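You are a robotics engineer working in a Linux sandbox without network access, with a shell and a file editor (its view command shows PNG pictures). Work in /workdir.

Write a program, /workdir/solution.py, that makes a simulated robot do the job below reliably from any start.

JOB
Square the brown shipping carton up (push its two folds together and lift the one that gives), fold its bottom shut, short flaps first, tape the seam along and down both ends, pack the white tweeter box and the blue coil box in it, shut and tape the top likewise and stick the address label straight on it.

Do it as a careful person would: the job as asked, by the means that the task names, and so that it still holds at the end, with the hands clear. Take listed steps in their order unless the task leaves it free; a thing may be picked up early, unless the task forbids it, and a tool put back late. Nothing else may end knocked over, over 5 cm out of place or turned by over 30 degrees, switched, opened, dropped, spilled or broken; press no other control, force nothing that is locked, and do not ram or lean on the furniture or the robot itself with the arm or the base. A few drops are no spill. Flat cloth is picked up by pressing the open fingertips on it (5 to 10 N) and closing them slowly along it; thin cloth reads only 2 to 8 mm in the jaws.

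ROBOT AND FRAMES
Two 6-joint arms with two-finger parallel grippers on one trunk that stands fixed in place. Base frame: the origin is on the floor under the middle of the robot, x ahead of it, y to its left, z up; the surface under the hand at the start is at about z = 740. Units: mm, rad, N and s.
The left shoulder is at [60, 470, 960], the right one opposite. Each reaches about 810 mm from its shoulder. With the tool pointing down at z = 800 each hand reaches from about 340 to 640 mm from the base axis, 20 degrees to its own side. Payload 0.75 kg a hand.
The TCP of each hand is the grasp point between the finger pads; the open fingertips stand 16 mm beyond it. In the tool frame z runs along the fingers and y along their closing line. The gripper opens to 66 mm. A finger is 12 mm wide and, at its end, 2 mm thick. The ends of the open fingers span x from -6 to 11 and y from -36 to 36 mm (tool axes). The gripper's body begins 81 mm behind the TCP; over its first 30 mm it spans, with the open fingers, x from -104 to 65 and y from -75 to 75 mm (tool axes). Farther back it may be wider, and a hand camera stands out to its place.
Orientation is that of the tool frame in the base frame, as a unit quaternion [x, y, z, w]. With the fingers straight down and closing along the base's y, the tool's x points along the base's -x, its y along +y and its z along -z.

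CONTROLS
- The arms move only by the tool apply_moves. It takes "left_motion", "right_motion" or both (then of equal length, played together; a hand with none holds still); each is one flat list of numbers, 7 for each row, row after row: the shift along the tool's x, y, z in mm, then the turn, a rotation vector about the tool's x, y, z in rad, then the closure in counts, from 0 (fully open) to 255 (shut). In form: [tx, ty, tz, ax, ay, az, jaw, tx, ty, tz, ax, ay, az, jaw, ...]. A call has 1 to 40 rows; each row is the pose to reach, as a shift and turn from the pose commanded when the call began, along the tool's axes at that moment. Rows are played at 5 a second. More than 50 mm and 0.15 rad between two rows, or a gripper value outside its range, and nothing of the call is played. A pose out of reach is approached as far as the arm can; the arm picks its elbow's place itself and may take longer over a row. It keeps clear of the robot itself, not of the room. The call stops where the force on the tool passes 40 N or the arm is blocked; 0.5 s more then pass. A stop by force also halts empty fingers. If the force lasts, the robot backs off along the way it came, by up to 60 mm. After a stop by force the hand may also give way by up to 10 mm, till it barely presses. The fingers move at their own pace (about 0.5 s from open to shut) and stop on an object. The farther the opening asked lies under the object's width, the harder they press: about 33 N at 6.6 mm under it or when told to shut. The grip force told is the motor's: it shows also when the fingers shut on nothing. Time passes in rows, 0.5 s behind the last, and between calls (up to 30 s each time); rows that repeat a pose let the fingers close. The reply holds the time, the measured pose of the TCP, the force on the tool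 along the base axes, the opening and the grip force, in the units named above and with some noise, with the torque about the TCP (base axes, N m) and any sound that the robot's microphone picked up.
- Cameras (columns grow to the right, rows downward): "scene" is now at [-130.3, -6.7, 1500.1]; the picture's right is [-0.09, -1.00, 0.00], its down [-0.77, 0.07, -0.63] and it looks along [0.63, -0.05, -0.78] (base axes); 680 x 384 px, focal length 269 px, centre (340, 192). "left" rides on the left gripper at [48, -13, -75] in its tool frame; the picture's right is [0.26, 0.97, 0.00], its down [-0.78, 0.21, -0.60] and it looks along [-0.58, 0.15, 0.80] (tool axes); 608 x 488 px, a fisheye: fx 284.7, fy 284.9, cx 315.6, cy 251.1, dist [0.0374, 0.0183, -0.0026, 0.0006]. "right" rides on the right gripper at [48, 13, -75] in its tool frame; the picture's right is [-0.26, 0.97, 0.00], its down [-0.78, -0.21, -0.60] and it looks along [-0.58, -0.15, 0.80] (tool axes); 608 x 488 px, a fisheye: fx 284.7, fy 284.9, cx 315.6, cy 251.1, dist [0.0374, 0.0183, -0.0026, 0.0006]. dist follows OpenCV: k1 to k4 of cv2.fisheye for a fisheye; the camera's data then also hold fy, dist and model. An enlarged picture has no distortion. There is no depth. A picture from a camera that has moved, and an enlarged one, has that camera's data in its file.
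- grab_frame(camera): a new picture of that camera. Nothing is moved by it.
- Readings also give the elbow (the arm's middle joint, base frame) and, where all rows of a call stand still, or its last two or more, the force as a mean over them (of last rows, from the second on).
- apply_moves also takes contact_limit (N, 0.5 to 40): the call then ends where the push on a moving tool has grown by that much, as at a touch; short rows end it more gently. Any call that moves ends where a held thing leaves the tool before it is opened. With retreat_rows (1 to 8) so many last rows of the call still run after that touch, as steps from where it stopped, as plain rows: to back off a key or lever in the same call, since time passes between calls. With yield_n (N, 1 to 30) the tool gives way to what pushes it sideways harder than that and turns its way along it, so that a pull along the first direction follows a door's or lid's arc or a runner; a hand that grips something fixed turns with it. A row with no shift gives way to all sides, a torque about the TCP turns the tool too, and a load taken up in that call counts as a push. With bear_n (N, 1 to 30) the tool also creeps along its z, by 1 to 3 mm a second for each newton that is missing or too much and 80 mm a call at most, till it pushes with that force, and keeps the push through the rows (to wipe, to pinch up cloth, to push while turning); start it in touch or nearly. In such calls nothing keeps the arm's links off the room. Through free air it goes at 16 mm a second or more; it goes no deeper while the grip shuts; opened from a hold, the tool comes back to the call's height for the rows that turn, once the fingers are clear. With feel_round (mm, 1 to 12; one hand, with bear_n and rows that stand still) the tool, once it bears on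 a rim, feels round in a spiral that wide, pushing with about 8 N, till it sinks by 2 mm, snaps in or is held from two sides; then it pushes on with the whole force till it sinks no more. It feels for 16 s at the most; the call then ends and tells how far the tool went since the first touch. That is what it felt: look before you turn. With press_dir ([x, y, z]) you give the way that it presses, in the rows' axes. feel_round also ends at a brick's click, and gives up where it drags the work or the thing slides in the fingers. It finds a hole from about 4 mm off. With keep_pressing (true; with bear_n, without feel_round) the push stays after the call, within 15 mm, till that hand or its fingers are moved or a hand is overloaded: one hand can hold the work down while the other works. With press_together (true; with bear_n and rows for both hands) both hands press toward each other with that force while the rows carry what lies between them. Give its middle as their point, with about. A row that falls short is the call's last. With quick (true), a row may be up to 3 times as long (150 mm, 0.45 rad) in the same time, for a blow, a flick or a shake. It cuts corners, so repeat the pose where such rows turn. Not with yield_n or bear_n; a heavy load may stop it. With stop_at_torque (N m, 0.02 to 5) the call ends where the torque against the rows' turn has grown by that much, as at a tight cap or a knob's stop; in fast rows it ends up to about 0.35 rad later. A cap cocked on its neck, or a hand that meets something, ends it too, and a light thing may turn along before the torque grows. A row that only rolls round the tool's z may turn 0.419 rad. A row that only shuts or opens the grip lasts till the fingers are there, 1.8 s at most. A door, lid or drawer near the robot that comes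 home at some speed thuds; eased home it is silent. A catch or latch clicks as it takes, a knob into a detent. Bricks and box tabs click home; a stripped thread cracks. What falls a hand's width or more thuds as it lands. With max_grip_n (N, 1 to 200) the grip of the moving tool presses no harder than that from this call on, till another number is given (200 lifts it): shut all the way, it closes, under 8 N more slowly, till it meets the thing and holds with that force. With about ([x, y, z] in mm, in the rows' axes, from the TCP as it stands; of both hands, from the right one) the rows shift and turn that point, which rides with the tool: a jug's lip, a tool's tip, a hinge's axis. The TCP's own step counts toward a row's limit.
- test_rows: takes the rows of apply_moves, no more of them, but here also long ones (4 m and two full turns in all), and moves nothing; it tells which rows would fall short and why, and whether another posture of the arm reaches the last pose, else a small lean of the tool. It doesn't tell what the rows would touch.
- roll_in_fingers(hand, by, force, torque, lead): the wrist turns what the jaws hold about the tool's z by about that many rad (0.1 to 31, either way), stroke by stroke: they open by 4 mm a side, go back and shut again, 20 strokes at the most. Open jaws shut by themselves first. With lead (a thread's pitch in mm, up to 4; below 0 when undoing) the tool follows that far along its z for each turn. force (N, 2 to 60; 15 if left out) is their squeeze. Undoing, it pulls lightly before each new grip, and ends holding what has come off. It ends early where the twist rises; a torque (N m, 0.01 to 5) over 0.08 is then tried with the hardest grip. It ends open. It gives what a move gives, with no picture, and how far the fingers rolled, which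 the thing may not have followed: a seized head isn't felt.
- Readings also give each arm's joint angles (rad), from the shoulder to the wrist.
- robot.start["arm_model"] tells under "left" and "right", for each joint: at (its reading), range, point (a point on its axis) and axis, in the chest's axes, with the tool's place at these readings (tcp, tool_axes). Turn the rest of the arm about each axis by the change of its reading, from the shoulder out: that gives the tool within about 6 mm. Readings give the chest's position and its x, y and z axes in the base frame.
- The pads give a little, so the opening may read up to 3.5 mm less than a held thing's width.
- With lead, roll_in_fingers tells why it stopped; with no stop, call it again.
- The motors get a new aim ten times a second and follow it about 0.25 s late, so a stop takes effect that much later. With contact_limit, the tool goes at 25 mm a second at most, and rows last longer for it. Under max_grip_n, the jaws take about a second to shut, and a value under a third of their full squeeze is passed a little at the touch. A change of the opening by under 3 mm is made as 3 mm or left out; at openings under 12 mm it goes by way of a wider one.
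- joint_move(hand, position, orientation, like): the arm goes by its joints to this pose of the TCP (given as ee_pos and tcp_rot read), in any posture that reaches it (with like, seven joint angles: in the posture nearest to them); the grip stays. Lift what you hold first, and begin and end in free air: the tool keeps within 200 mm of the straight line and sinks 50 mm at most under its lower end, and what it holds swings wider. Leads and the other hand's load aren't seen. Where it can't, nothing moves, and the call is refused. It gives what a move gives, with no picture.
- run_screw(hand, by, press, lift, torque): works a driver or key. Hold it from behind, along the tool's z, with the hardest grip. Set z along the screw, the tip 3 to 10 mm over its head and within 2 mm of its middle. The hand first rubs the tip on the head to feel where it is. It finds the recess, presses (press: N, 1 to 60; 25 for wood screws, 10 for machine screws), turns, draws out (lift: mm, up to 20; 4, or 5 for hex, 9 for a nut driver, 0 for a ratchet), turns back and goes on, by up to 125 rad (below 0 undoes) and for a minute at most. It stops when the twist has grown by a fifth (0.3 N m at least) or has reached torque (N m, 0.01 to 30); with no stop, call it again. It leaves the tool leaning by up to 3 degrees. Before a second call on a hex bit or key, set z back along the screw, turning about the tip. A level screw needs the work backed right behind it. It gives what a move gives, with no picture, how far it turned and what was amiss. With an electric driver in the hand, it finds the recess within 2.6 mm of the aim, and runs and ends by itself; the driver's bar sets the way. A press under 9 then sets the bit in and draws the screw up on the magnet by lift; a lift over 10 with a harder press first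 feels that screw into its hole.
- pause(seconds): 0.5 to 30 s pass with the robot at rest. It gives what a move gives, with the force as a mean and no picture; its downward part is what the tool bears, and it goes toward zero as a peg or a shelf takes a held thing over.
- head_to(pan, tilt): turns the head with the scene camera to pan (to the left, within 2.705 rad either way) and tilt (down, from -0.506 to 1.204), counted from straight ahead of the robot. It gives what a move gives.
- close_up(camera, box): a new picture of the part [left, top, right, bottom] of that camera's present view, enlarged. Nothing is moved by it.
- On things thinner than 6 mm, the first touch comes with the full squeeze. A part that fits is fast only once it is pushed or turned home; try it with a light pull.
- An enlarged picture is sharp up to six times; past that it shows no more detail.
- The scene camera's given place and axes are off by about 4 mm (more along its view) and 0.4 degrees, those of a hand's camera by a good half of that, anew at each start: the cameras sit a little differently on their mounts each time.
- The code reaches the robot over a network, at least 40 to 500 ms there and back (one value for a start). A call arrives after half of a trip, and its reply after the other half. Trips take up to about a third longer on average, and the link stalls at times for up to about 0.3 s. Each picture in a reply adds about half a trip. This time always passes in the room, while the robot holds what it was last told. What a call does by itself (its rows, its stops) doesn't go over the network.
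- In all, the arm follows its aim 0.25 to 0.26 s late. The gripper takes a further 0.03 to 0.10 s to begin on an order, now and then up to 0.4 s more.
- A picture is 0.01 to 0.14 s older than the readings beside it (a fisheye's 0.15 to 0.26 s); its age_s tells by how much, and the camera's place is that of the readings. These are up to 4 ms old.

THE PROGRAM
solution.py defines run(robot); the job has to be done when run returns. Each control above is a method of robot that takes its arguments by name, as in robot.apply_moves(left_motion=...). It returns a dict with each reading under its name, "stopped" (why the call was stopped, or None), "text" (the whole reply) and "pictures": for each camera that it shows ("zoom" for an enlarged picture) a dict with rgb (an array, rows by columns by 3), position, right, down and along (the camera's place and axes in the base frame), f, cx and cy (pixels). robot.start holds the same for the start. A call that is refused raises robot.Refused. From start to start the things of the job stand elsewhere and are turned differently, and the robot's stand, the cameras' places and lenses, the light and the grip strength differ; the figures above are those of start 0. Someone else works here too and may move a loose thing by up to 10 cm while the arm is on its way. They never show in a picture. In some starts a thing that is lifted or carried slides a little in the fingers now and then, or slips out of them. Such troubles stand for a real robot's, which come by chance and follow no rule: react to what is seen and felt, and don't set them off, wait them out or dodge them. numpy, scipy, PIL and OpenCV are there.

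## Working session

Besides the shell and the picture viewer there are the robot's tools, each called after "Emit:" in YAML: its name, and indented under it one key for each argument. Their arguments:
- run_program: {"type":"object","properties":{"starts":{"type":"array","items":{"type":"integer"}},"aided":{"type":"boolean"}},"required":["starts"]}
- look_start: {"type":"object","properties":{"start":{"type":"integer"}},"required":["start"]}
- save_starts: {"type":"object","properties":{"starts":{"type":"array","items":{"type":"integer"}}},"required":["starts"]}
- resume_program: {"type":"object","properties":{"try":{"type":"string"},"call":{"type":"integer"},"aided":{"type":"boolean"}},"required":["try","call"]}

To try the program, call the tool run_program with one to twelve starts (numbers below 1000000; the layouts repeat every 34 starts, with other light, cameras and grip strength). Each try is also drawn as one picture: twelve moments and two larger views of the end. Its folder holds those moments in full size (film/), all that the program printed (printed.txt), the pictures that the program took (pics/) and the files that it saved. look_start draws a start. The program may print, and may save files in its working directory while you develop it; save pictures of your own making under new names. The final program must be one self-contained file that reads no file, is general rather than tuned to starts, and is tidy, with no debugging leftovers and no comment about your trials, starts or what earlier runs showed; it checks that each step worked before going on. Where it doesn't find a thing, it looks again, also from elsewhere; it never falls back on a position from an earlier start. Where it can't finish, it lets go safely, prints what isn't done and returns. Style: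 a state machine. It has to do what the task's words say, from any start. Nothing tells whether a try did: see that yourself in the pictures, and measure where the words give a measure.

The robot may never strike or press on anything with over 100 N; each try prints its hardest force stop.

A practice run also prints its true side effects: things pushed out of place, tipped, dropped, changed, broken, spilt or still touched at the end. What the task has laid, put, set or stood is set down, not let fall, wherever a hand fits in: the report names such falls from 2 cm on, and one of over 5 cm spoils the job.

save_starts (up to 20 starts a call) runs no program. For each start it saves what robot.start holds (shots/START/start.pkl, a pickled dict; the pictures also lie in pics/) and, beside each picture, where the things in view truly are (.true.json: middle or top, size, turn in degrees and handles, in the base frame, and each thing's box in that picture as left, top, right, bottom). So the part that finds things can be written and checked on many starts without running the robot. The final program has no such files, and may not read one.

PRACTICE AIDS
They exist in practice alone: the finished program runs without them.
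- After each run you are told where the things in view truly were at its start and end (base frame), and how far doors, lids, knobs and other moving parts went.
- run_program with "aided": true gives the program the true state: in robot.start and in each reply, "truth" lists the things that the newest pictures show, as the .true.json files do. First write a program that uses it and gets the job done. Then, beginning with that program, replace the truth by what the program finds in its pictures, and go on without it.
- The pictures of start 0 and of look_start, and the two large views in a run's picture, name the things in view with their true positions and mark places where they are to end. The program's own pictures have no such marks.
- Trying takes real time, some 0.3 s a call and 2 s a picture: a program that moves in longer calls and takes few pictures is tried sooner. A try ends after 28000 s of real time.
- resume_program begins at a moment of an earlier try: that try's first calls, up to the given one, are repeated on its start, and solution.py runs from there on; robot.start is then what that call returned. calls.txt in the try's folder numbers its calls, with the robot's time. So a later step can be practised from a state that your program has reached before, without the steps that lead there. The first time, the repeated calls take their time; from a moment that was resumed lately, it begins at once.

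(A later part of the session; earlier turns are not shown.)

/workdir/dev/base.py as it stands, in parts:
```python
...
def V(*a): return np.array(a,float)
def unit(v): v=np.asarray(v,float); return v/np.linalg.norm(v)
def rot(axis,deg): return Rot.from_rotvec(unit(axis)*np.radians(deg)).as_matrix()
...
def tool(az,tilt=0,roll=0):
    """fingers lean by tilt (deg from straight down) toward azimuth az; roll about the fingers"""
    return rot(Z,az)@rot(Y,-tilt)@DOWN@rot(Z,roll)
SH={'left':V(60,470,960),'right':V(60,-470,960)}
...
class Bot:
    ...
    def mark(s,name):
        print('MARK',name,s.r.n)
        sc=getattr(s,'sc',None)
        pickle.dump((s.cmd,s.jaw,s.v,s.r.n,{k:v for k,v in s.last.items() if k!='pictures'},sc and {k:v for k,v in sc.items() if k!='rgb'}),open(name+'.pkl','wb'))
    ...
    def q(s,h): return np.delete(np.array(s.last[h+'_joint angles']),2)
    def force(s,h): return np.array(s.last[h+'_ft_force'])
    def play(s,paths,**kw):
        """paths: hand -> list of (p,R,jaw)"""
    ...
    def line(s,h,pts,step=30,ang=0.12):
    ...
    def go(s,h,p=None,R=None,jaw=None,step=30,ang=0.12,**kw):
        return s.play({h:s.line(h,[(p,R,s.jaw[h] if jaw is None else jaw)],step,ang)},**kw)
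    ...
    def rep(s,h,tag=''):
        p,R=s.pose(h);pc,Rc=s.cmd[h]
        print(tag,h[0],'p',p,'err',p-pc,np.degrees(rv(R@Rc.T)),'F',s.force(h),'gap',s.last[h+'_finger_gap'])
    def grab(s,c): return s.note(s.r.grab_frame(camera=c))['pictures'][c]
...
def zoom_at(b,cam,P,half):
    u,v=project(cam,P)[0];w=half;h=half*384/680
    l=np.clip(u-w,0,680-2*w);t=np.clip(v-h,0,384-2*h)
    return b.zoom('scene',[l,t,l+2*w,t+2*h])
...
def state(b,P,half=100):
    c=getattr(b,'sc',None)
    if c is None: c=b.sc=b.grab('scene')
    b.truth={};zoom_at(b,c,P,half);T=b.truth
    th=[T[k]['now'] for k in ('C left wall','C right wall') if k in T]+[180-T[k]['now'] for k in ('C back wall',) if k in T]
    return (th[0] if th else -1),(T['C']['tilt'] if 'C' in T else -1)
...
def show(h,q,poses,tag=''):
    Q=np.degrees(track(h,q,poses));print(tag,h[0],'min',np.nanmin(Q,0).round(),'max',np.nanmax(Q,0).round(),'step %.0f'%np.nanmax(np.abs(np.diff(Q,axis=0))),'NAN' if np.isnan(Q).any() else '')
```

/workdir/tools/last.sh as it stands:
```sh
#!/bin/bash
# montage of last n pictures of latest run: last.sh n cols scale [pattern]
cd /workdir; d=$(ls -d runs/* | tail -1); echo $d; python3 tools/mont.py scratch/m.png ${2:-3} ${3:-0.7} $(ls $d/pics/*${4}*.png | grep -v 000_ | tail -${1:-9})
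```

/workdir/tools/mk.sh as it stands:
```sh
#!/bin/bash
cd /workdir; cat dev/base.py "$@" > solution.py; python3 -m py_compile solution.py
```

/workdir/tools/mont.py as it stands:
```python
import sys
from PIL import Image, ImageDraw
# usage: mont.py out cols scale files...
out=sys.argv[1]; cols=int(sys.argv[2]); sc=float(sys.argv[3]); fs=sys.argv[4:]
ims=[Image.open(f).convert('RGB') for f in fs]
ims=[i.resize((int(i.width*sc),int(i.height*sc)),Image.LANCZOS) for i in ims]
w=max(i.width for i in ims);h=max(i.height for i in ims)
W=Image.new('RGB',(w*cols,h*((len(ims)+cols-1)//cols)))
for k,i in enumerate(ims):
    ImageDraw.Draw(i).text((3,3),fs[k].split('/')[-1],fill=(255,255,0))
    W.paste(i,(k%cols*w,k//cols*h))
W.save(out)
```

```bash
cd /workdir; cat >> dev/base.py <<'E'
def box(b,P=V(380,-150,880),half=130,tag='',end='bottom'):
    """upright carton from truth: centre, u (left wall -> right wall), v (front -> back)"""
    c=getattr(b,'sc',None)
    if c is None: c=b.sc=b.grab('scene')
    b.truth={};zoom_at(b,c,P,half);T=b.truth
    W={k:np.array(T[n]['centre']) for k,n in (('f','C'),('b','C back wall'),('l','C left wall'),('r','C right wall')) if n in T}
    fl=' '.join('%s%s=%.0f'%(k.split()[1][0],k.split()[2][0],t['now']) for k,t in sorted(T.items()) if k.endswith('flap') and abs(t['now'])>1.5)
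    th=[T[k]['now'] for k in ('C left wall','C right wall') if k in T]+[180-T[k]['now'] for k in ('C back wall',) if k in T]
    cen=(W['f']+W['b'])/2 if 'f' in W and 'b' in W else (W['l']+W['r'])/2 if 'l' in W and 'r' in W else None
    print('BOX',tag,cen,'yaw',T['C']['yaw'] if 'C' in T else None,'tilt',T['C']['tilt'] if 'C' in T else None,'th',th[:1],fl,[k for k in T if 'tape' in k and 'gun' not in k] or '')
    return cen,W
E
cat > dev/e13.py <<'E'
def run(robot):
    b=Bot(robot,'022_start27/pinch');L,R='left','right'
    u,v,yaw=[b.v[k] for k in ('u','v','yaw')];g,Rg=b.cmd[R]
    g2=V(450,-150,1065);Rz=rot(Z,-88-yaw)
    path=[(g+(g2-g)*V(k/16,k/16,min(1,k/10)),rot(u,-50*max(0,k-3)/13)@Rg,255) for k in range(1,17)]
    b.play({R:path})
    b.play({R:b.line(R,[(g2,Rz@rot(u,-60)@Rg),(g2-Z*60,None),(g2-Z*73,None)],step=10)});box(b)
    b.go(R,jaw=150);b.go(R,g2,step=15);b.go(R,V(380,-380,1100),tool(90,30))
    cen,W=box(b)
    n={L:unit(W['l']-W['r']),R:unit(W['r']-W['l'])};w=unit(W['b']-W['f'])
    H={L:W['l']+Z*50,R:W['r']+Z*50}
    for h in n: n[h]=unit(n[h]-w*(n[h]@w))
    def pose(h,a,rho=48,out=3):
        t=np.radians(a);d=np.cos(t)*Z-np.sin(t)*n[h];m=np.cos(t)*n[h]+np.sin(t)*Z
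        Rr=tool(np.degrees(np.arctan2(-n[h][1],-n[h][0])),np.interp(a,[0,60,130],[35,30,18 if h==L else 10]))
        return H[h]+d*rho+m*out-16*Rr[:,2],Rr,255
    for h in SH:
        p,Rr,j=pose(h,0,48,25);path=b.line(h,[(p+Z*80+n[h]*30,Rr,j),(p,Rr)]);show(h,b.q(h),path+[pose(h,a) for a in range(0,135,5)]);b.play({h:path})
    b.v=dict(H=H,n=n);b.mark('ready')
    for a0,a1 in ((0,30),(30,60),(60,90),(90,110),(110,130)):
        b.play({h:[pose(h,a) for a in range(a0,a1+1,5)] for h in SH});box(b,tag=a1)
    b.rep(L);b.rep(R);b.r.pause(seconds=30)
    b.play({h:[pose(h,a,48,10) for a in range(130,59,-10)] for h in SH});box(b)
    b.play({h:b.line(h,[(b.cmd[h][0]+Z*100+n[h]*80,None)]) for h in SH});box(b)
    b.r.pause(seconds=30);b.r.pause(seconds=30);box(b)
    b.mark('short')
E
tools/mk.sh dev/e13.py
```

```text
(no output)
```

Emit:
resume_program:
  try: "022_start27"
  call: 59
  aided: true

```text
start 27: the program ran to its end; ended at 271 s after 27 calls; force stops 0; side effects: none; picture: runs/025_start27/film.png
truly, at the start (base frame, mm): brown shipping carton middle [383.0, -249.0, 742.0], turned -73.0 degrees; white tweeter box middle [339.0, 22.0, 769.0], turned 93.0 degrees; brown shipping carton inside top [340.0, -262.0, 818.0], turned -73.0 degrees; blue coil box middle [330.0, 111.0, 765.0], turned 97.0 degrees; address label middle [507.0, 14.0, 815.0], turned -123.0 degrees; orange parts tray middle [335.0, 66.0, 746.0], turned 95.0 degrees; label feeder middle [529.0, -1.0, 777.0], turned -123.0 degrees; brown shipping carton back wall middle [427.0, -392.0, 751.0], turned to 178.0 degrees (shut 90.0, open 0.0); brown shipping carton back top flap middle [512.0, -365.0, 751.0], turned to 0.0 degrees (shut 90.0, open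 0.0); brown shipping carton back bottom flap middle [343.0, -418.0, 751.0], turned to 0.0 degrees (shut 90.0, open 0.0); brown shipping carton left top flap middle [453.0, -190.0, 748.0], turned to 0.0 degrees (shut 90.0, open 0.0); brown shipping carton left wall middle [372.0, -215.0, 748.0], turned to 2.0 degrees (shut 90.0, open 0.0); brown shipping carton front top flap middle [467.0, -222.0, 742.0], turned to 0.0 degrees (shut 90.0, open 0.0); brown shipping carton front bottom flap middle [298.0, -275.0, 742.0], turned to 0.0 degrees (shut 90.0, open 0.0); red tape gun middle [460.0, -595.0, 769.0], turned 10.0 degrees; brown shipping carton left bottom flap middle [291.0, -241.0, 748.0], turned to 0.0 degrees (shut 90.0, open 0.0)
truly, at the end (base frame, mm): brown shipping carton middle [361.0, -242.0, 866.0], turned -21.0 degrees; white tweeter box middle [334.0, 41.0, 769.0], turned 76.0 degrees; brown shipping carton inside top [389.0, -171.0, 911.0], turned -21.0 degrees; blue coil box middle [330.0, 111.0, 765.0], turned 97.0 degrees; address label middle [507.0, 14.0, 815.0], turned -123.0 degrees; brown shipping carton left bottom flap middle [316.0, -151.0, 951.0], turned to 1.4 degrees (shut 90.0, open 0.0); brown shipping carton right bottom flap middle [522.0, -233.0, 951.0], turned to 1.5 degrees (shut 90.0, open 0.0); brown shipping carton front bottom flap middle [361.0, -242.0, 955.0], turned to 0.7 degrees (shut 90.0, open 0.0); brown shipping carton back bottom flap middle [480.0, -135.0, 955.0], turned to -11.8 degrees (shut 90.0, open 0.0); brown shipping carton left wall middle [315.0, -151.0, 866.0], turned to 61.3 degrees (shut 90.0, open 0.0); brown shipping carton right wall middle [523.0, -234.0, 866.0], turned to 61.3 degrees (shut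 90.0, open 0.0); brown shipping carton back wall middle [477.0, -142.0, 866.0], turned to 118.7 degrees (shut 90.0, open 0.0); brown shipping carton left top flap middle [315.0, -151.0, 782.0], turned to -0.0 degrees (shut 90.0, open 0.0); brown shipping carton right top flap middle [523.0, -234.0, 782.0], turned to -0.2 degrees (shut 90.0, open 0.0); brown shipping carton back top flap middle [477.0, -143.0, 778.0], turned to 1.4 degrees (shut 90.0, open 0.0); brown shipping carton front top flap middle [361.0, -242.0, 778.0], turned to 0.1 degrees (shut 90.0, open 0.0)
truly, parts that move: brown shipping carton back wall turns from 90 (shut) to 0 (open) degrees: 178 at the start, 101.6 to 178 on the way, 118.7 at the end; brown shipping carton back top flap turns from 90 (shut) to 0 (open) degrees: 0 at the start, 0 to 2.6 on the way, 1.4 at the end; brown shipping carton back bottom flap turns from 90 (shut) to 0 (open) degrees: 0 at the start, -30.1 to 0 on the way, -11.8 at the end; brown shipping carton left top flap turns from 90 (shut) to 0 (open) degrees: 0 at the start, 0 to 0 on the way, -0 at the end; brown shipping carton left wall turns from 90 (shut) to 0 (open) degrees: 2 at the start, 2 to 78.4 on the way, 61.3 at the end; brown shipping carton front top flap turns from 90 (shut) to 0 (open) degrees: 0 at the start, -1.8 to 1.2 on the way, 0.1 at the end; brown shipping carton front bottom flap turns from 90 (shut) to 0 (open) degrees: 0 at the start, 0 to 0.7 on the way, 0.7 at the end; brown shipping carton left bottom flap turns from 90 (shut) to 0 (open) degrees: 0 at the start, 0 to 2.8 on the way, 1.4 at the end
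BOX  [ 376.5 -171.5  931. ] yaw -84.0 tilt 84 th [75.4] bb=-12 
BOX  [ 404.5 -196.5  866. ] yaw -68.0 tilt 90 th [78.4] bb=-12 
 l min [  55.    3.   22.   10.   41. -108.] max [ 60.  58. 103.  17.  73. -20.] step 8 NAN
 r min [  -2.   -3.   82.   11.   63. -107.] max [ 24.  18.  97.  36.  93. -82.] step 5 
MARK ready 68
BOX 30 [ 402. -200.  866.] yaw -35.0 tilt 90 th [54.1] bb=-12 lb=3 rb=3 
BOX 60 [ 415.5 -196.5  866. ] yaw -19.0 tilt 90 th [40.1] bb=-12 lb=2 rb=2 
BOX 90 [ 418. -195.  866.] yaw -17.0 tilt 90 th [37.5] bb=-12 lb=2 rb=2 
BOX 110 [ 418.5 -192.5  866. ] yaw -17.0 tilt 90 th [37.5] bb=-12 rb=2 
BOX 130 [ 419.5 -189.   866. ] yaw -16.0 tilt 90 th [38.4] bb=-12 bt=2 ft=-2 rb=4 
 l p [ 369.3 -120.7  928.5] err [-0.1  5.4 25.8] [-6.7 -1.4  0.4] F [ 4.9 -8.5  8.8] gap 0.0
 r p [ 454.9 -259.9  932.9] err [14.7  4.8 29.7] [ 9.2 -1.3  3.9] F [ 0.5 -0.3 17.8] gap 0.0
BOX  [ 418.5 -188.   866. ] yaw -16.0 tilt 90 th [39.9] bb=-12 bt=2 rb=4 
BOX  [ 419. -192.  866.] yaw -21.0 tilt 90 th [61.3] bb=-12 
BOX  [ 419. -192.  866.] yaw -21.0 tilt 90 th [61.3] bb=-12 
MARK short 86
```

```bash
cd /workdir; tools/last.sh 9 3 0.7 zoom
```

```text
runs/025_start27
```

View /workdir/scratch/m.png

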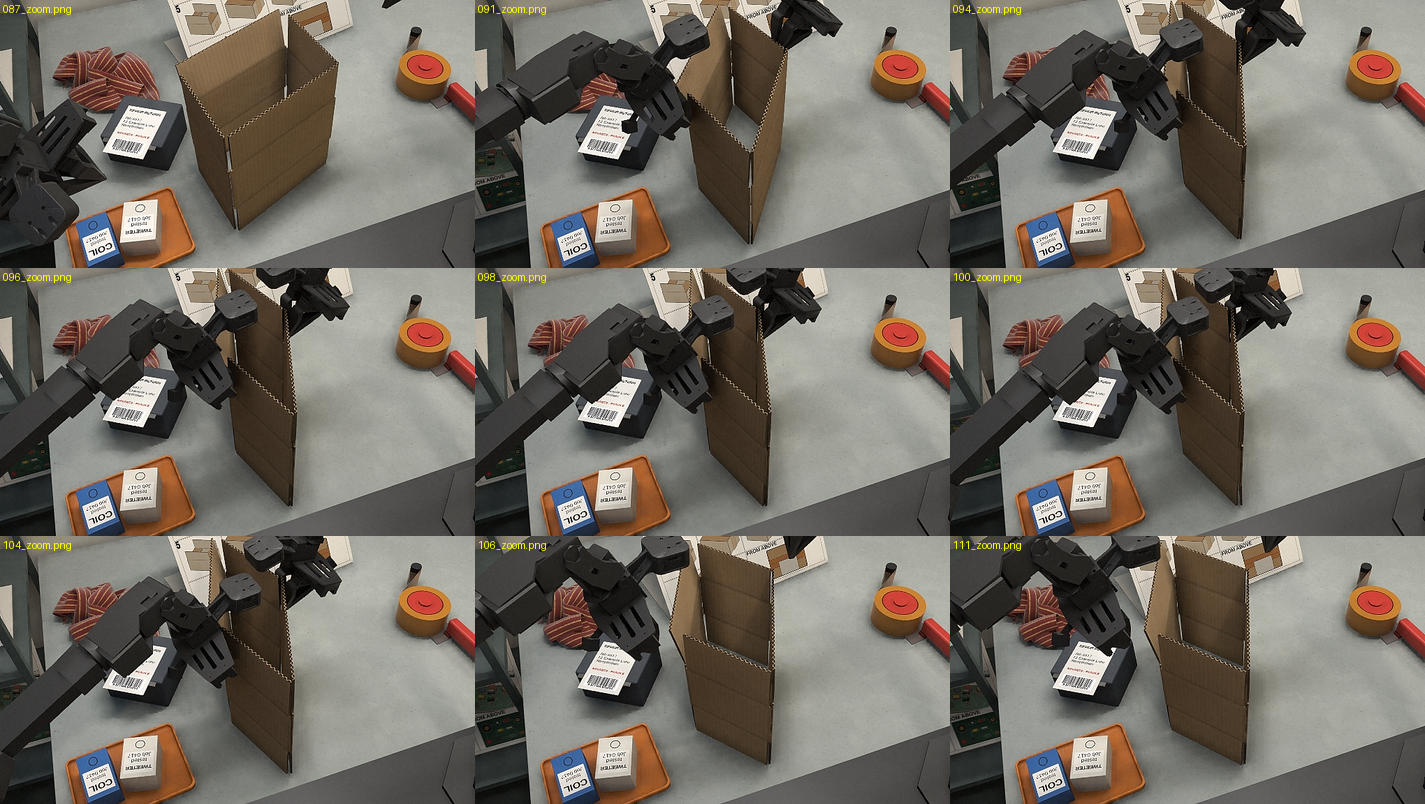

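```bash
cd /workdir
cat > dev/e14.py <<'E'
def run(robot):
    b=Bot(robot,'014_start27/up');L,R='left','right'
    u,c,yaw,D=[b.v[k] for k in ('u','c','yaw','D')];v=np.cross(Z,u)
    RR=b.cmd[R][1];off=V(0,-33,16);pl,RL=b.cmd[L]
    def arc(th,push=0,dz=0):
        t=np.radians(th);return D+150*np.cos(t)*u+Z*(150*np.sin(t)+dz)-u*push-RR@off
    def wait(t):
        for k in range(t//30): b.r.pause(seconds=30)
    def tube():
        s=state(b,V(400,-230,800),130);C=b.truth['C'];yaw=C['yaw'];u=rot(Z,yaw)@X;v=np.cross(Z,u);print('tube',s,C['centre'],yaw)
        return V(*C['centre'][:2],740),yaw,u,v
    b.go(R,arc(86,3,-4),step=5)
    b.play({L:b.line(L,[(pl-u*10+Z*8,RL),(pl-u*100+Z*120,RL),(pl-u*200+Z*250,RL)],step=15)})
    b.play({R:b.line(R,[(arc(a,3,-6),None) for a in (90,95,100,105,110,115,120,125,130,132)],step=10)})
    wait(90);tube()
    b.play({R:b.line(R,[(arc(a,3,12),None) for a in (128,120,110,100,95)]+[(arc(90,0,70),None)],step=10)})
    c,yaw,u,v=tube();b.mark('sq')
    Rp=tool(yaw+90,15);p=c-140*v+Z*156
    b.go(R,b.cmd[R][0]+Z*20,jaw=255)
    b.play({R:b.line(R,[(p+Z*60,Rp),(p,Rp),(p+v*62,Rp),(p+v*40+Z*90,Rp,0)],step=15)})
    c,yaw,u,v=tube()
    Rg=tool(yaw+90,50,90);g=c+u*45-v*88+Z*152-Rg[:,2]*16
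    path=b.line(R,[(g-v*55+Z*60,Rg),(g-v*55,Rg),(g,Rg)],step=15);show(R,b.q(R),path)
    b.play({R:path});b.rep(R)
    g=g+Z*22-v*4;b.go(R,g,jaw=255,step=5);b.rep(R);tube()
    b.v=dict(u=u,v=v,yaw=yaw);b.mark('pinch')
    g2=V(450,-195,1065);Rz=rot(Z,-88-yaw)
    path=[(g+(g2-g)*V(k/16,k/16,min(1,k/10)),rot(u,-50*max(0,k-3)/13)@Rg,255) for k in range(1,17)];show(R,b.q(R),path)
    b.play({R:path});box(b)
    b.play({R:b.line(R,[(g2,Rz@rot(u,-58)@Rg),(g2-Z*60,None)],step=10)});box(b)
    for k in range(8):
        b.go(R,b.cmd[R][0]-Z*8,step=4);cen,W=box(b);print(b.pose(R)[0],b.force(R))
        if cen[2]<868: break
    b.mark('stood')
E
tools/mk.sh dev/e14.py
```

```text
(no output)
```

Emit:
resume_program:
  try: "014_start27"
  call: 25
  aided: true

```text
start 27: the program ran to its end; ended at 156 s after 21 calls; force stops 0; side effects: none; picture: runs/026_start27/film.png
truly, at the start (base frame, mm): brown shipping carton middle [383.0, -249.0, 742.0], turned -73.0 degrees; white tweeter box middle [339.0, 22.0, 769.0], turned 93.0 degrees; brown shipping carton inside top [340.0, -262.0, 818.0], turned -73.0 degrees; blue coil box middle [330.0, 111.0, 765.0], turned 97.0 degrees; address label middle [507.0, 14.0, 815.0], turned -123.0 degrees; orange parts tray middle [335.0, 66.0, 746.0], turned 95.0 degrees; label feeder middle [529.0, -1.0, 777.0], turned -123.0 degrees; brown shipping carton back wall middle [427.0, -392.0, 751.0], turned to 178.0 degrees (shut 90.0, open 0.0); brown shipping carton back top flap middle [512.0, -365.0, 751.0], turned to 0.0 degrees (shut 90.0, open 0.0); brown shipping carton back bottom flap middle [343.0, -418.0, 751.0], turned to 0.0 degrees (shut 90.0, open 0.0); brown shipping carton left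 top flap middle [453.0, -190.0, 748.0], turned to 0.0 degrees (shut 90.0, open 0.0); brown shipping carton left wall middle [372.0, -215.0, 748.0], turned to 2.0 degrees (shut 90.0, open 0.0); brown shipping carton front top flap middle [467.0, -222.0, 742.0], turned to 0.0 degrees (shut 90.0, open 0.0); brown shipping carton front bottom flap middle [298.0, -275.0, 742.0], turned to 0.0 degrees (shut 90.0, open 0.0); red tape gun middle [460.0, -595.0, 769.0], turned 10.0 degrees; brown shipping carton left bottom flap middle [291.0, -241.0, 748.0], turned to 0.0 degrees (shut 90.0, open 0.0)
truly, at the end (base frame, mm): brown shipping carton middle [429.0, -233.0, 742.0], turned -70.0 degrees; white tweeter box middle [335.0, 41.0, 769.0], turned 77.0 degrees; blue coil box middle [330.0, 111.0, 765.0], turned 97.0 degrees; address label middle [507.0, 14.0, 815.0], turned -123.0 degrees; brown shipping carton back wall middle [431.0, -237.0, 895.0], turned to 91.9 degrees (shut 90.0, open 0.0); brown shipping carton back bottom flap middle [347.0, -267.0, 895.0], turned to 0.8 degrees (shut 90.0, open 0.0); brown shipping carton back top flap middle [514.0, -207.0, 895.0], turned to 0.0 degrees (shut 90.0, open 0.0); brown shipping carton left wall middle [392.0, -130.0, 819.0], turned to 88.1 degrees (shut 90.0, open 0.0); brown shipping carton left bottom flap middle [312.0, -159.0, 819.0], turned to -0.0 degrees (shut 90.0, open 0.0); brown shipping carton left top flap middle [472.0, -101.0, 819.0], turned to -0.0 degrees (shut 90.0, open 0.0); orange parts tray middle [335.0, 67.0, 746.0], turned 95.0 degrees; brown shipping carton right bottom flap middle [388.0, -369.0, 818.0], turned to 0.0 degrees (shut 90.0, open 0.0); brown shipping carton front bottom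 flap middle [345.0, -263.0, 742.0], turned to 0.0 degrees (shut 90.0, open 0.0); brown shipping carton front top flap middle [513.0, -203.0, 742.0], turned to 0.2 degrees (shut 90.0, open 0.0); label feeder middle [529.0, -1.0, 777.0], turned -123.0 degrees; carton leaflet middle [781.0, -317.0, 873.0], turned -78.0 degrees
truly, parts that move: brown shipping carton back wall turns from 90 (shut) to 0 (open) degrees: 178 at the start, 45 to 178 on the way, 91.9 at the end; brown shipping carton back top flap turns from 90 (shut) to 0 (open) degrees: 0 at the start, 0 to 0 on the way, 0 at the end; brown shipping carton back bottom flap turns from 90 (shut) to 0 (open) degrees: 0 at the start, 0 to 0.8 on the way, 0.8 at the end; brown shipping carton left top flap turns from 90 (shut) to 0 (open) degrees: 0 at the start, 0 to 0 on the way, -0 at the end; brown shipping carton left wall turns from 90 (shut) to 0 (open) degrees: 2 at the start, 2 to 135 on the way, 88.1 at the end; brown shipping carton front top flap turns from 90 (shut) to 0 (open) degrees: 0 at the start, 0 to 0.2 on the way, 0.2 at the end; brown shipping carton front bottom flap turns from 90 (shut) to 0 (open) degrees: 0 at the start, 0 to 0 on the way, 0 at the end; brown shipping carton left bottom flap turns from 90 (shut) to 0 (open) degrees: 0 at the start, 0 to 0 on the way, -0 at the end
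tube (135.0, 0) [387.0, -241.0, 742.0] -72.0
tube (92.7, 0) [381.0, -248.0, 742.0] -72.0
MARK sq 34
tube (88.1, 0) [429.0, -233.0, 742.0] -70.0
 r min [  36.  -37.  127. -129.   16.   34.] max [ 43. -12. 163.  -3.  57. 231.] step 19 
 r p [ 299.2 -329.3  939.2] err [-51.  -19.7  36.9] [ 0.5 -0.  -0.2] F [-1.7  3.1  4.4] gap 66.0
 r p [ 291.9 -333.3  949.6] err [-54.5 -22.4  25.3] [-1.1  1.4  0.1] F [ 4.6 -2.2 -9.4] gap 0.0
tube (88.1, 0) [429.0, -233.0, 742.0] -70.0
MARK pinch 40
 r min [ 35. -19.  53. -88.  13. 105.] max [ 38.  26. 149.  -0. 101. 190.] step 24 
BOX  [ 430.  -235.   818.5] yaw -70.0 tilt 0 th [88.1]  
BOX  [ 430.  -235.   818.5] yaw -70.0 tilt 0 th [88.1]  
BOX  [ 430.  -235.   818.5] yaw -70.0 tilt 0 th [88.1]  
[ 399.4 -212.8 1021.2] [13.2 10.   6.7]
MARK stood 46
```

```bash
cd /workdir; tools/last.sh 9 3 0.6 zoom
```

```text
runs/026_start27
```

View /workdir/scratch/m.png

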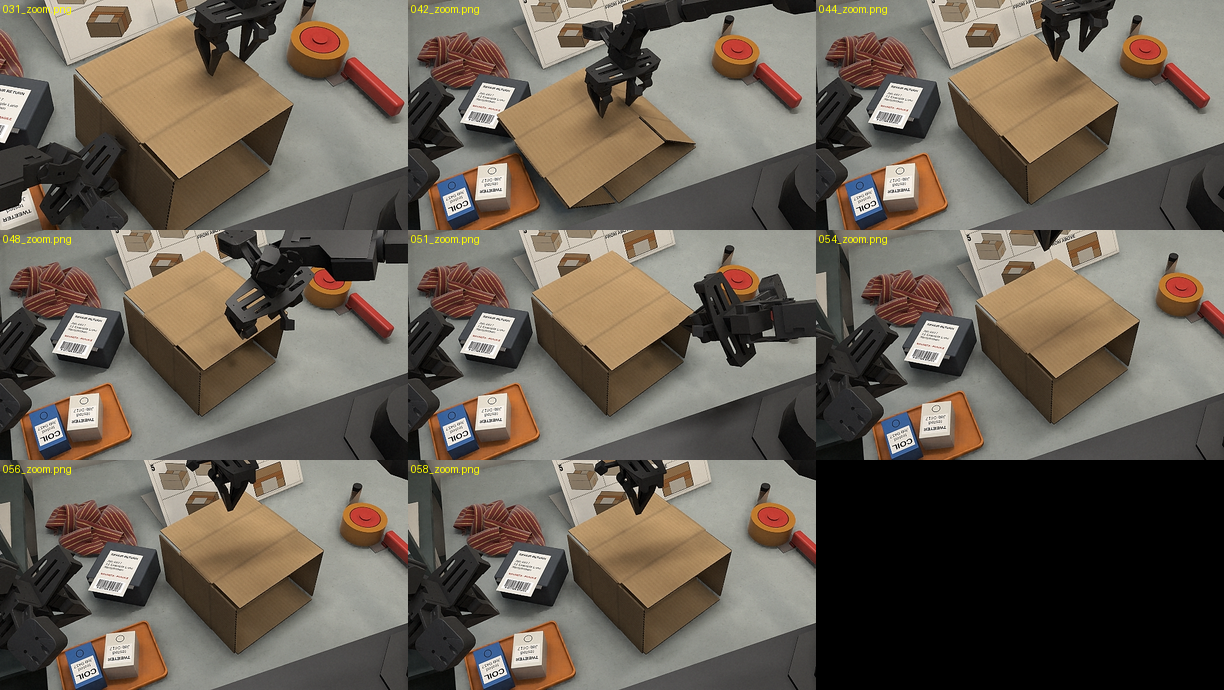

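```bash
cd /workdir && ls . dev tools runs && cat dev/base.py
```

```text
.:
__pycache__
dev
pics
runs
scratch
shots
solution.py
start0
tools

dev:
base.py
e1.py
e10.py
e11.py
e12.py
e13.py
e14.py
e2.py
e3.py
e4.py
e5.py
e6.py
e7.py
e8.py
e9.py

runs:
003_start0
004_start0
005_start27
006_start27
007_start27
008_start0
009_start0
010_start27
011_start27
012_start27
013_start27
014_start27
015_start27
016_start27
017_start27
018_start27
019_start27
020_start27
021_start27
022_start27
023_start27
024_start27
025_start27
026_start27

tools:
last.sh
ls_starts.py
mk.sh
mont.py
top.py
import numpy as np, cv2, json, pickle, time
from scipy.spatial.transform import Rotation as Rot
np.set_printoptions(precision=1,suppress=True,linewidth=200)
X,Y,Z=np.eye(3)
def V(*a): return np.array(a,float)
def unit(v): v=np.asarray(v,float); return v/np.linalg.norm(v)
def rot(axis,deg): return Rot.from_rotvec(unit(axis)*np.radians(deg)).as_matrix()
def rv(R): return Rot.from_matrix(R).as_rotvec()
def mat(v): return Rot.from_rotvec(v).as_matrix()
DOWN=np.diag([-1.,1,-1])
def tool(az,tilt=0,roll=0):
    """fingers lean by tilt (deg from straight down) toward azimuth az; roll about the fingers"""
    return rot(Z,az)@rot(Y,-tilt)@DOWN@rot(Z,roll)
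SH={'left':V(60,470,960),'right':V(60,-470,960)}
SG={'left':-1,'right':1}
LO=V(-3.054,-1.815,0.035,-3.054,-1.8326,-3.054);HI=V(3.054,1.2217,3.1067,3.054,2.199,3.054)
def _rz(a): c,s=np.cos(a),np.sin(a); return np.array([[c,-s,0],[s,c,0],[0,0,1]])
def _ry(a): c,s=np.cos(a),np.sin(a); return np.array([[c,0,s],[0,1,0],[-s,0,c]])
def chain(h,q):
    s=SG[h];R1=_rz(s*q[0]);R2=R1@_ry(q[1]);e=SH[h]+R2@V(59.55,0,300);R3=R2@_ry(q[2]);w=e+R3@V(0,0,300)
    R4=R3@_rz(s*q[3]);R5=R4@_ry(q[4]);R6=R5@_rz(s*q[5]);p=w+R6@V(0,0,199.7)
    return p,R6,[SH[h],SH[h],e,w,w,w],[s*Z,R1[:,1],R1[:,1],s*R3[:,2],R4[:,1],s*R5[:,2]]
def fk(h,q): return chain(h,q)[:2]
def ik(h,p,R,flip=False):
    s=SG[h];w=p-R[:,2]*199.7-SH[h];a=np.arctan2(w[1],w[0]);r=np.hypot(w[0],w[1]);d=np.linalg.norm(w)
    L1=np.hypot(59.55,300);o=np.arctan2(59.55,300)
    c=(d*d-L1*L1-300**2)/(2*L1*300)
    if abs(c)>1: return None
    b=np.arccos(c);t=np.arctan2(r,w[2])-np.arctan2(300*np.sin(b),L1+300*np.cos(b))
    q1=t-o;q2=b+o
    M=(_rz(a)@_ry(q1+q2)).T@R
    q4=np.arccos(np.clip(M[2,2],-1,1));q3=np.arctan2(M[1,2],M[0,2]);q5=np.arctan2(M[2,1],-M[2,0])
    if flip: q4=-q4;q3=q3-np.sign(q3)*np.pi;q5=q5-np.sign(q5)*np.pi
    return V(s*a,q1,q2,s*q3,q4,s*q5)
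def ok(q,m=0.03): return q is not None and (q>LO+m).all() and (q<HI-m).all()
class Counted:
    def __init__(s,robot): s._r=robot;s.n=0
    def __getattr__(s,k):
        f=getattr(s._r,k)
        if k in ('start','Refused'): return f
        def g(**kw):
            s.n+=1
            return f(**kw)
        return g
class Bot:
    def __init__(s,robot,load=None):
        s.r=Counted(robot);s.last=robot.start;s.v={}
        s.cmd={h:s.pose(h) for h in SH};s.jaw={h:0 for h in SH}
        s.truth={}
        if load:
            s.cmd,s.jaw,s.v,s.r.n,s.last,s.sc=pickle.load(open('/workdir/runs/'+load+'.pkl','rb'))
        s.note(robot.start)
    def mark(s,name):
        print('MARK',name,s.r.n)
        sc=getattr(s,'sc',None)
        pickle.dump((s.cmd,s.jaw,s.v,s.r.n,{k:v for k,v in s.last.items() if k!='pictures'},sc and {k:v for k,v in sc.items() if k!='rgb'}),open(name+'.pkl','wb'))
    def head(s,pan,tilt): s.note(s.r.head_to(pan=pan,tilt=tilt));s.sc=None
    def note(s,r):
        for t in r.get('truth') or []: s.truth[t['name'].replace('brown shipping carton','C').strip()]=t
        if 'left_ee_pos' in r: s.last=r
        return r
    def pose(s,h): return np.array(s.last[h+'_ee_pos']),Rot.from_quat(s.last[h+'_tcp_rot']).as_matrix()
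    def q(s,h): return np.delete(np.array(s.last[h+'_joint angles']),2)
    def force(s,h): return np.array(s.last[h+'_ft_force'])
    def play(s,paths,**kw):
        """paths: hand -> list of (p,R,jaw)"""
        n=max(len(v) for v in paths.values())
        paths={h:v+[v[-1]]*(n-len(v)) for h,v in paths.items()}
        for i in range(0,n,40):
            a={}
            for h,v in paths.items():
                p0,R0=s.cmd[h]
                a[h+'_motion']=[float(x) for p,R,j in v[i:i+40] for x in (*(R0.T@(p-p0)),*rv(R0.T@R),j)]
            r=s.note(s.r.apply_moves(**a,**kw))
            for h,v in paths.items():
                p,R,j=v[i:i+40][-1];s.cmd[h]=(p,R);s.jaw[h]=j
            if r['stopped']:
                print('STOP',r['stopped'][:90])
                for h in paths: s.cmd[h]=s.pose(h)
                return r
        return r
    def line(s,h,pts,step=30,ang=0.12):
        p0,R0=s.cmd[h];j=s.jaw[h];out=[]
        for pt in pts:
            p=p0 if pt[0] is None else np.asarray(pt[0],float);R=R0 if len(pt)<2 or pt[1] is None else pt[1]
            if len(pt)>2: j=pt[2]
            w=rv(R0.T@R);n=int(max(1,np.ceil(np.linalg.norm(p-p0)/step),np.ceil(np.linalg.norm(w)/ang)))
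            out+=[(p0+(p-p0)*k/n,R0@mat(w*k/n),j) for k in range(1,n+1)]
            p0,R0=p,R
        return out
    def go(s,h,p=None,R=None,jaw=None,step=30,ang=0.12,**kw):
        return s.play({h:s.line(h,[(p,R,s.jaw[h] if jaw is None else jaw)],step,ang)},**kw)
    def jm(s,h,p,R):
        q=ik(h,p,R)
        r=s.note(s.r.joint_move(hand=h,position=[float(x) for x in p],orientation=[float(x) for x in Rot.from_matrix(R).as_quat()],like=[float(x) for x in np.insert(q,2,0)]))
        s.cmd[h]=(np.asarray(p,float),R);return r
    def rep(s,h,tag=''):
        p,R=s.pose(h);pc,Rc=s.cmd[h]
        print(tag,h[0],'p',p,'err',p-pc,np.degrees(rv(R@Rc.T)),'F',s.force(h),'gap',s.last[h+'_finger_gap'])
    def grab(s,c): return s.note(s.r.grab_frame(camera=c))['pictures'][c]
    def zoom(s,c,box): return s.note(s.r.close_up(camera=c,box=[int(x) for x in box]))['pictures']['zoom']
def project(c,P):
    d=np.atleast_2d(P)-c['position'];x,y,z=d@c['right'],d@c['down'],d@c['along']
    if c.get('model')=='fisheye':
        r=np.hypot(x,y)+1e-9;t=np.arctan2(r,z);k=c['dist'];td=t*(1+k[0]*t**2+k[1]*t**4+k[2]*t**6+k[3]*t**8)
        return np.stack([c['cx']+c['f']*td*x/r,c['cy']+c['fy']*td*y/r],-1)
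    return np.stack([c['cx']+c['f']*x/z,c['cy']+c['f']*y/z],-1)
def rays(c,uv):
    uv=np.atleast_2d(uv).astype(float);x=(uv[:,0]-c['cx'])/c['f'];y=(uv[:,1]-c['cy'])/c.get('fy',c['f']);z=np.ones(len(x))
    if c.get('model')=='fisheye':
        td=np.hypot(x,y)+1e-9;t=td.copy();k=c['dist']
        for _ in range(12): t=td/(1+k[0]*t**2+k[1]*t**4+k[2]*t**6+k[3]*t**8)
        x,y,z=x/td*np.sin(t),y/td*np.sin(t),np.cos(t)
    d=np.outer(x,c['right'])+np.outer(y,c['down'])+np.outer(z,c['along'])
    return d/np.linalg.norm(d,axis=1,keepdims=True)
def onz(c,uv,z):
    d=rays(c,uv);return c['position']+d*((z-c['position'][2])/d[:,2])[:,None]
def zoom_at(b,cam,P,half):
    u,v=project(cam,P)[0];w=half;h=half*384/680
    l=np.clip(u-w,0,680-2*w);t=np.clip(v-h,0,384-2*h)
    return b.zoom('scene',[l,t,l+2*w,t+2*h])
def loadpic(f):
    c=json.load(open(f.replace('.png','.json')))
    for k in ('position','right','down','along'): c[k]=np.array(c[k])
    c['rgb']=cv2.imread(f)[:,:,::-1].copy();return c
def snap(b,P,half=110,tag=''):
    c=getattr(b,'sc',None)
    if c is None: c=b.sc=b.grab('scene')
    b.truth={}
    z=zoom_at(b,c,P,half);T=b.truth
    s=' '.join('%s%s=%.0f'%(k.split()[1][0],k.split()[2][0],t['now']) for k,t in sorted(T.items()) if 'now' in t and k[0]=='C' and (abs(t['now'])>1.5 and k!='C back wall'))
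    if 'C back wall' in T: s+=' th=%.0f'%(180-T['C back wall']['now'])
    C=T.get('C');I=T.get('C inside')
    print('SNAP',tag,s,'C',C and ([int(x) for x in C['centre']],int(C['yaw']),C['tilt']),'I',I and [int(x) for x in I['top']])
    return z
def gunpose(b):
    g=b.truth.get('red tape gun')
    return g and (g['centre'],g['yaw'],g['tilt'],g['foot_top_z'],g.get('handles'))
def state(b,P,half=100):
    c=getattr(b,'sc',None)
    if c is None: c=b.sc=b.grab('scene')
    b.truth={};zoom_at(b,c,P,half);T=b.truth
    th=[T[k]['now'] for k in ('C left wall','C right wall') if k in T]+[180-T[k]['now'] for k in ('C back wall',) if k in T]
    return (th[0] if th else -1),(T['C']['tilt'] if 'C' in T else -1)
def tip(b,h,o=V(0,0,16)):
    p,Rr=b.pose(h);return p+Rr@o
def track(h,q,poses):
    out=[]
    for P in poses:
        c=[]
        for f in (0,1):
            k=ik(h,P[0],P[1],f)
            if k is None: continue
            for i in (3,5): k[i]+=2*np.pi*np.round((q[i]-k[i])/(2*np.pi))
            c.append(k)
        if not c: out.append(q*np.nan);continue
        q=min(c,key=lambda k:np.abs(k-q).sum());out.append(q)
    return np.array(out)
def show(h,q,poses,tag=''):
    Q=np.degrees(track(h,q,poses));print(tag,h[0],'min',np.nanmin(Q,0).round(),'max',np.nanmax(Q,0).round(),'step %.0f'%np.nanmax(np.abs(np.diff(Q,axis=0))),'NAN' if np.isnan(Q).any() else '')
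def box(b,P=V(380,-150,880),half=130,tag='',end='bottom'):
    """upright carton from truth: centre, u (left wall -> right wall), v (front -> back)"""
    c=getattr(b,'sc',None)
    if c is None: c=b.sc=b.grab('scene')
    b.truth={};zoom_at(b,c,P,half);T=b.truth
    W={k:np.array(T[n]['centre']) for k,n in (('f','C'),('b','C back wall'),('l','C left wall'),('r','C right wall')) if n in T}
    fl=' '.join('%s%s=%.0f'%(k.split()[1][0],k.split()[2][0],t['now']) for k,t in sorted(T.items()) if k.endswith('flap') and abs(t['now'])>1.5)
    th=[T[k]['now'] for k in ('C left wall','C right wall') if k in T]+[180-T[k]['now'] for k in ('C back wall',) if k in T]
    cen=(W['f']+W['b'])/2 if 'f' in W and 'b' in W else (W['l']+W['r'])/2 if 'l' in W and 'r' in W else None
    print('BOX',tag,cen,'yaw',T['C']['yaw'] if 'C' in T else None,'tilt',T['C']['tilt'] if 'C' in T else None,'th',th[:1],fl,[k for k in T if 'tape' in k and 'gun' not in k] or '')
    return cen,W
```

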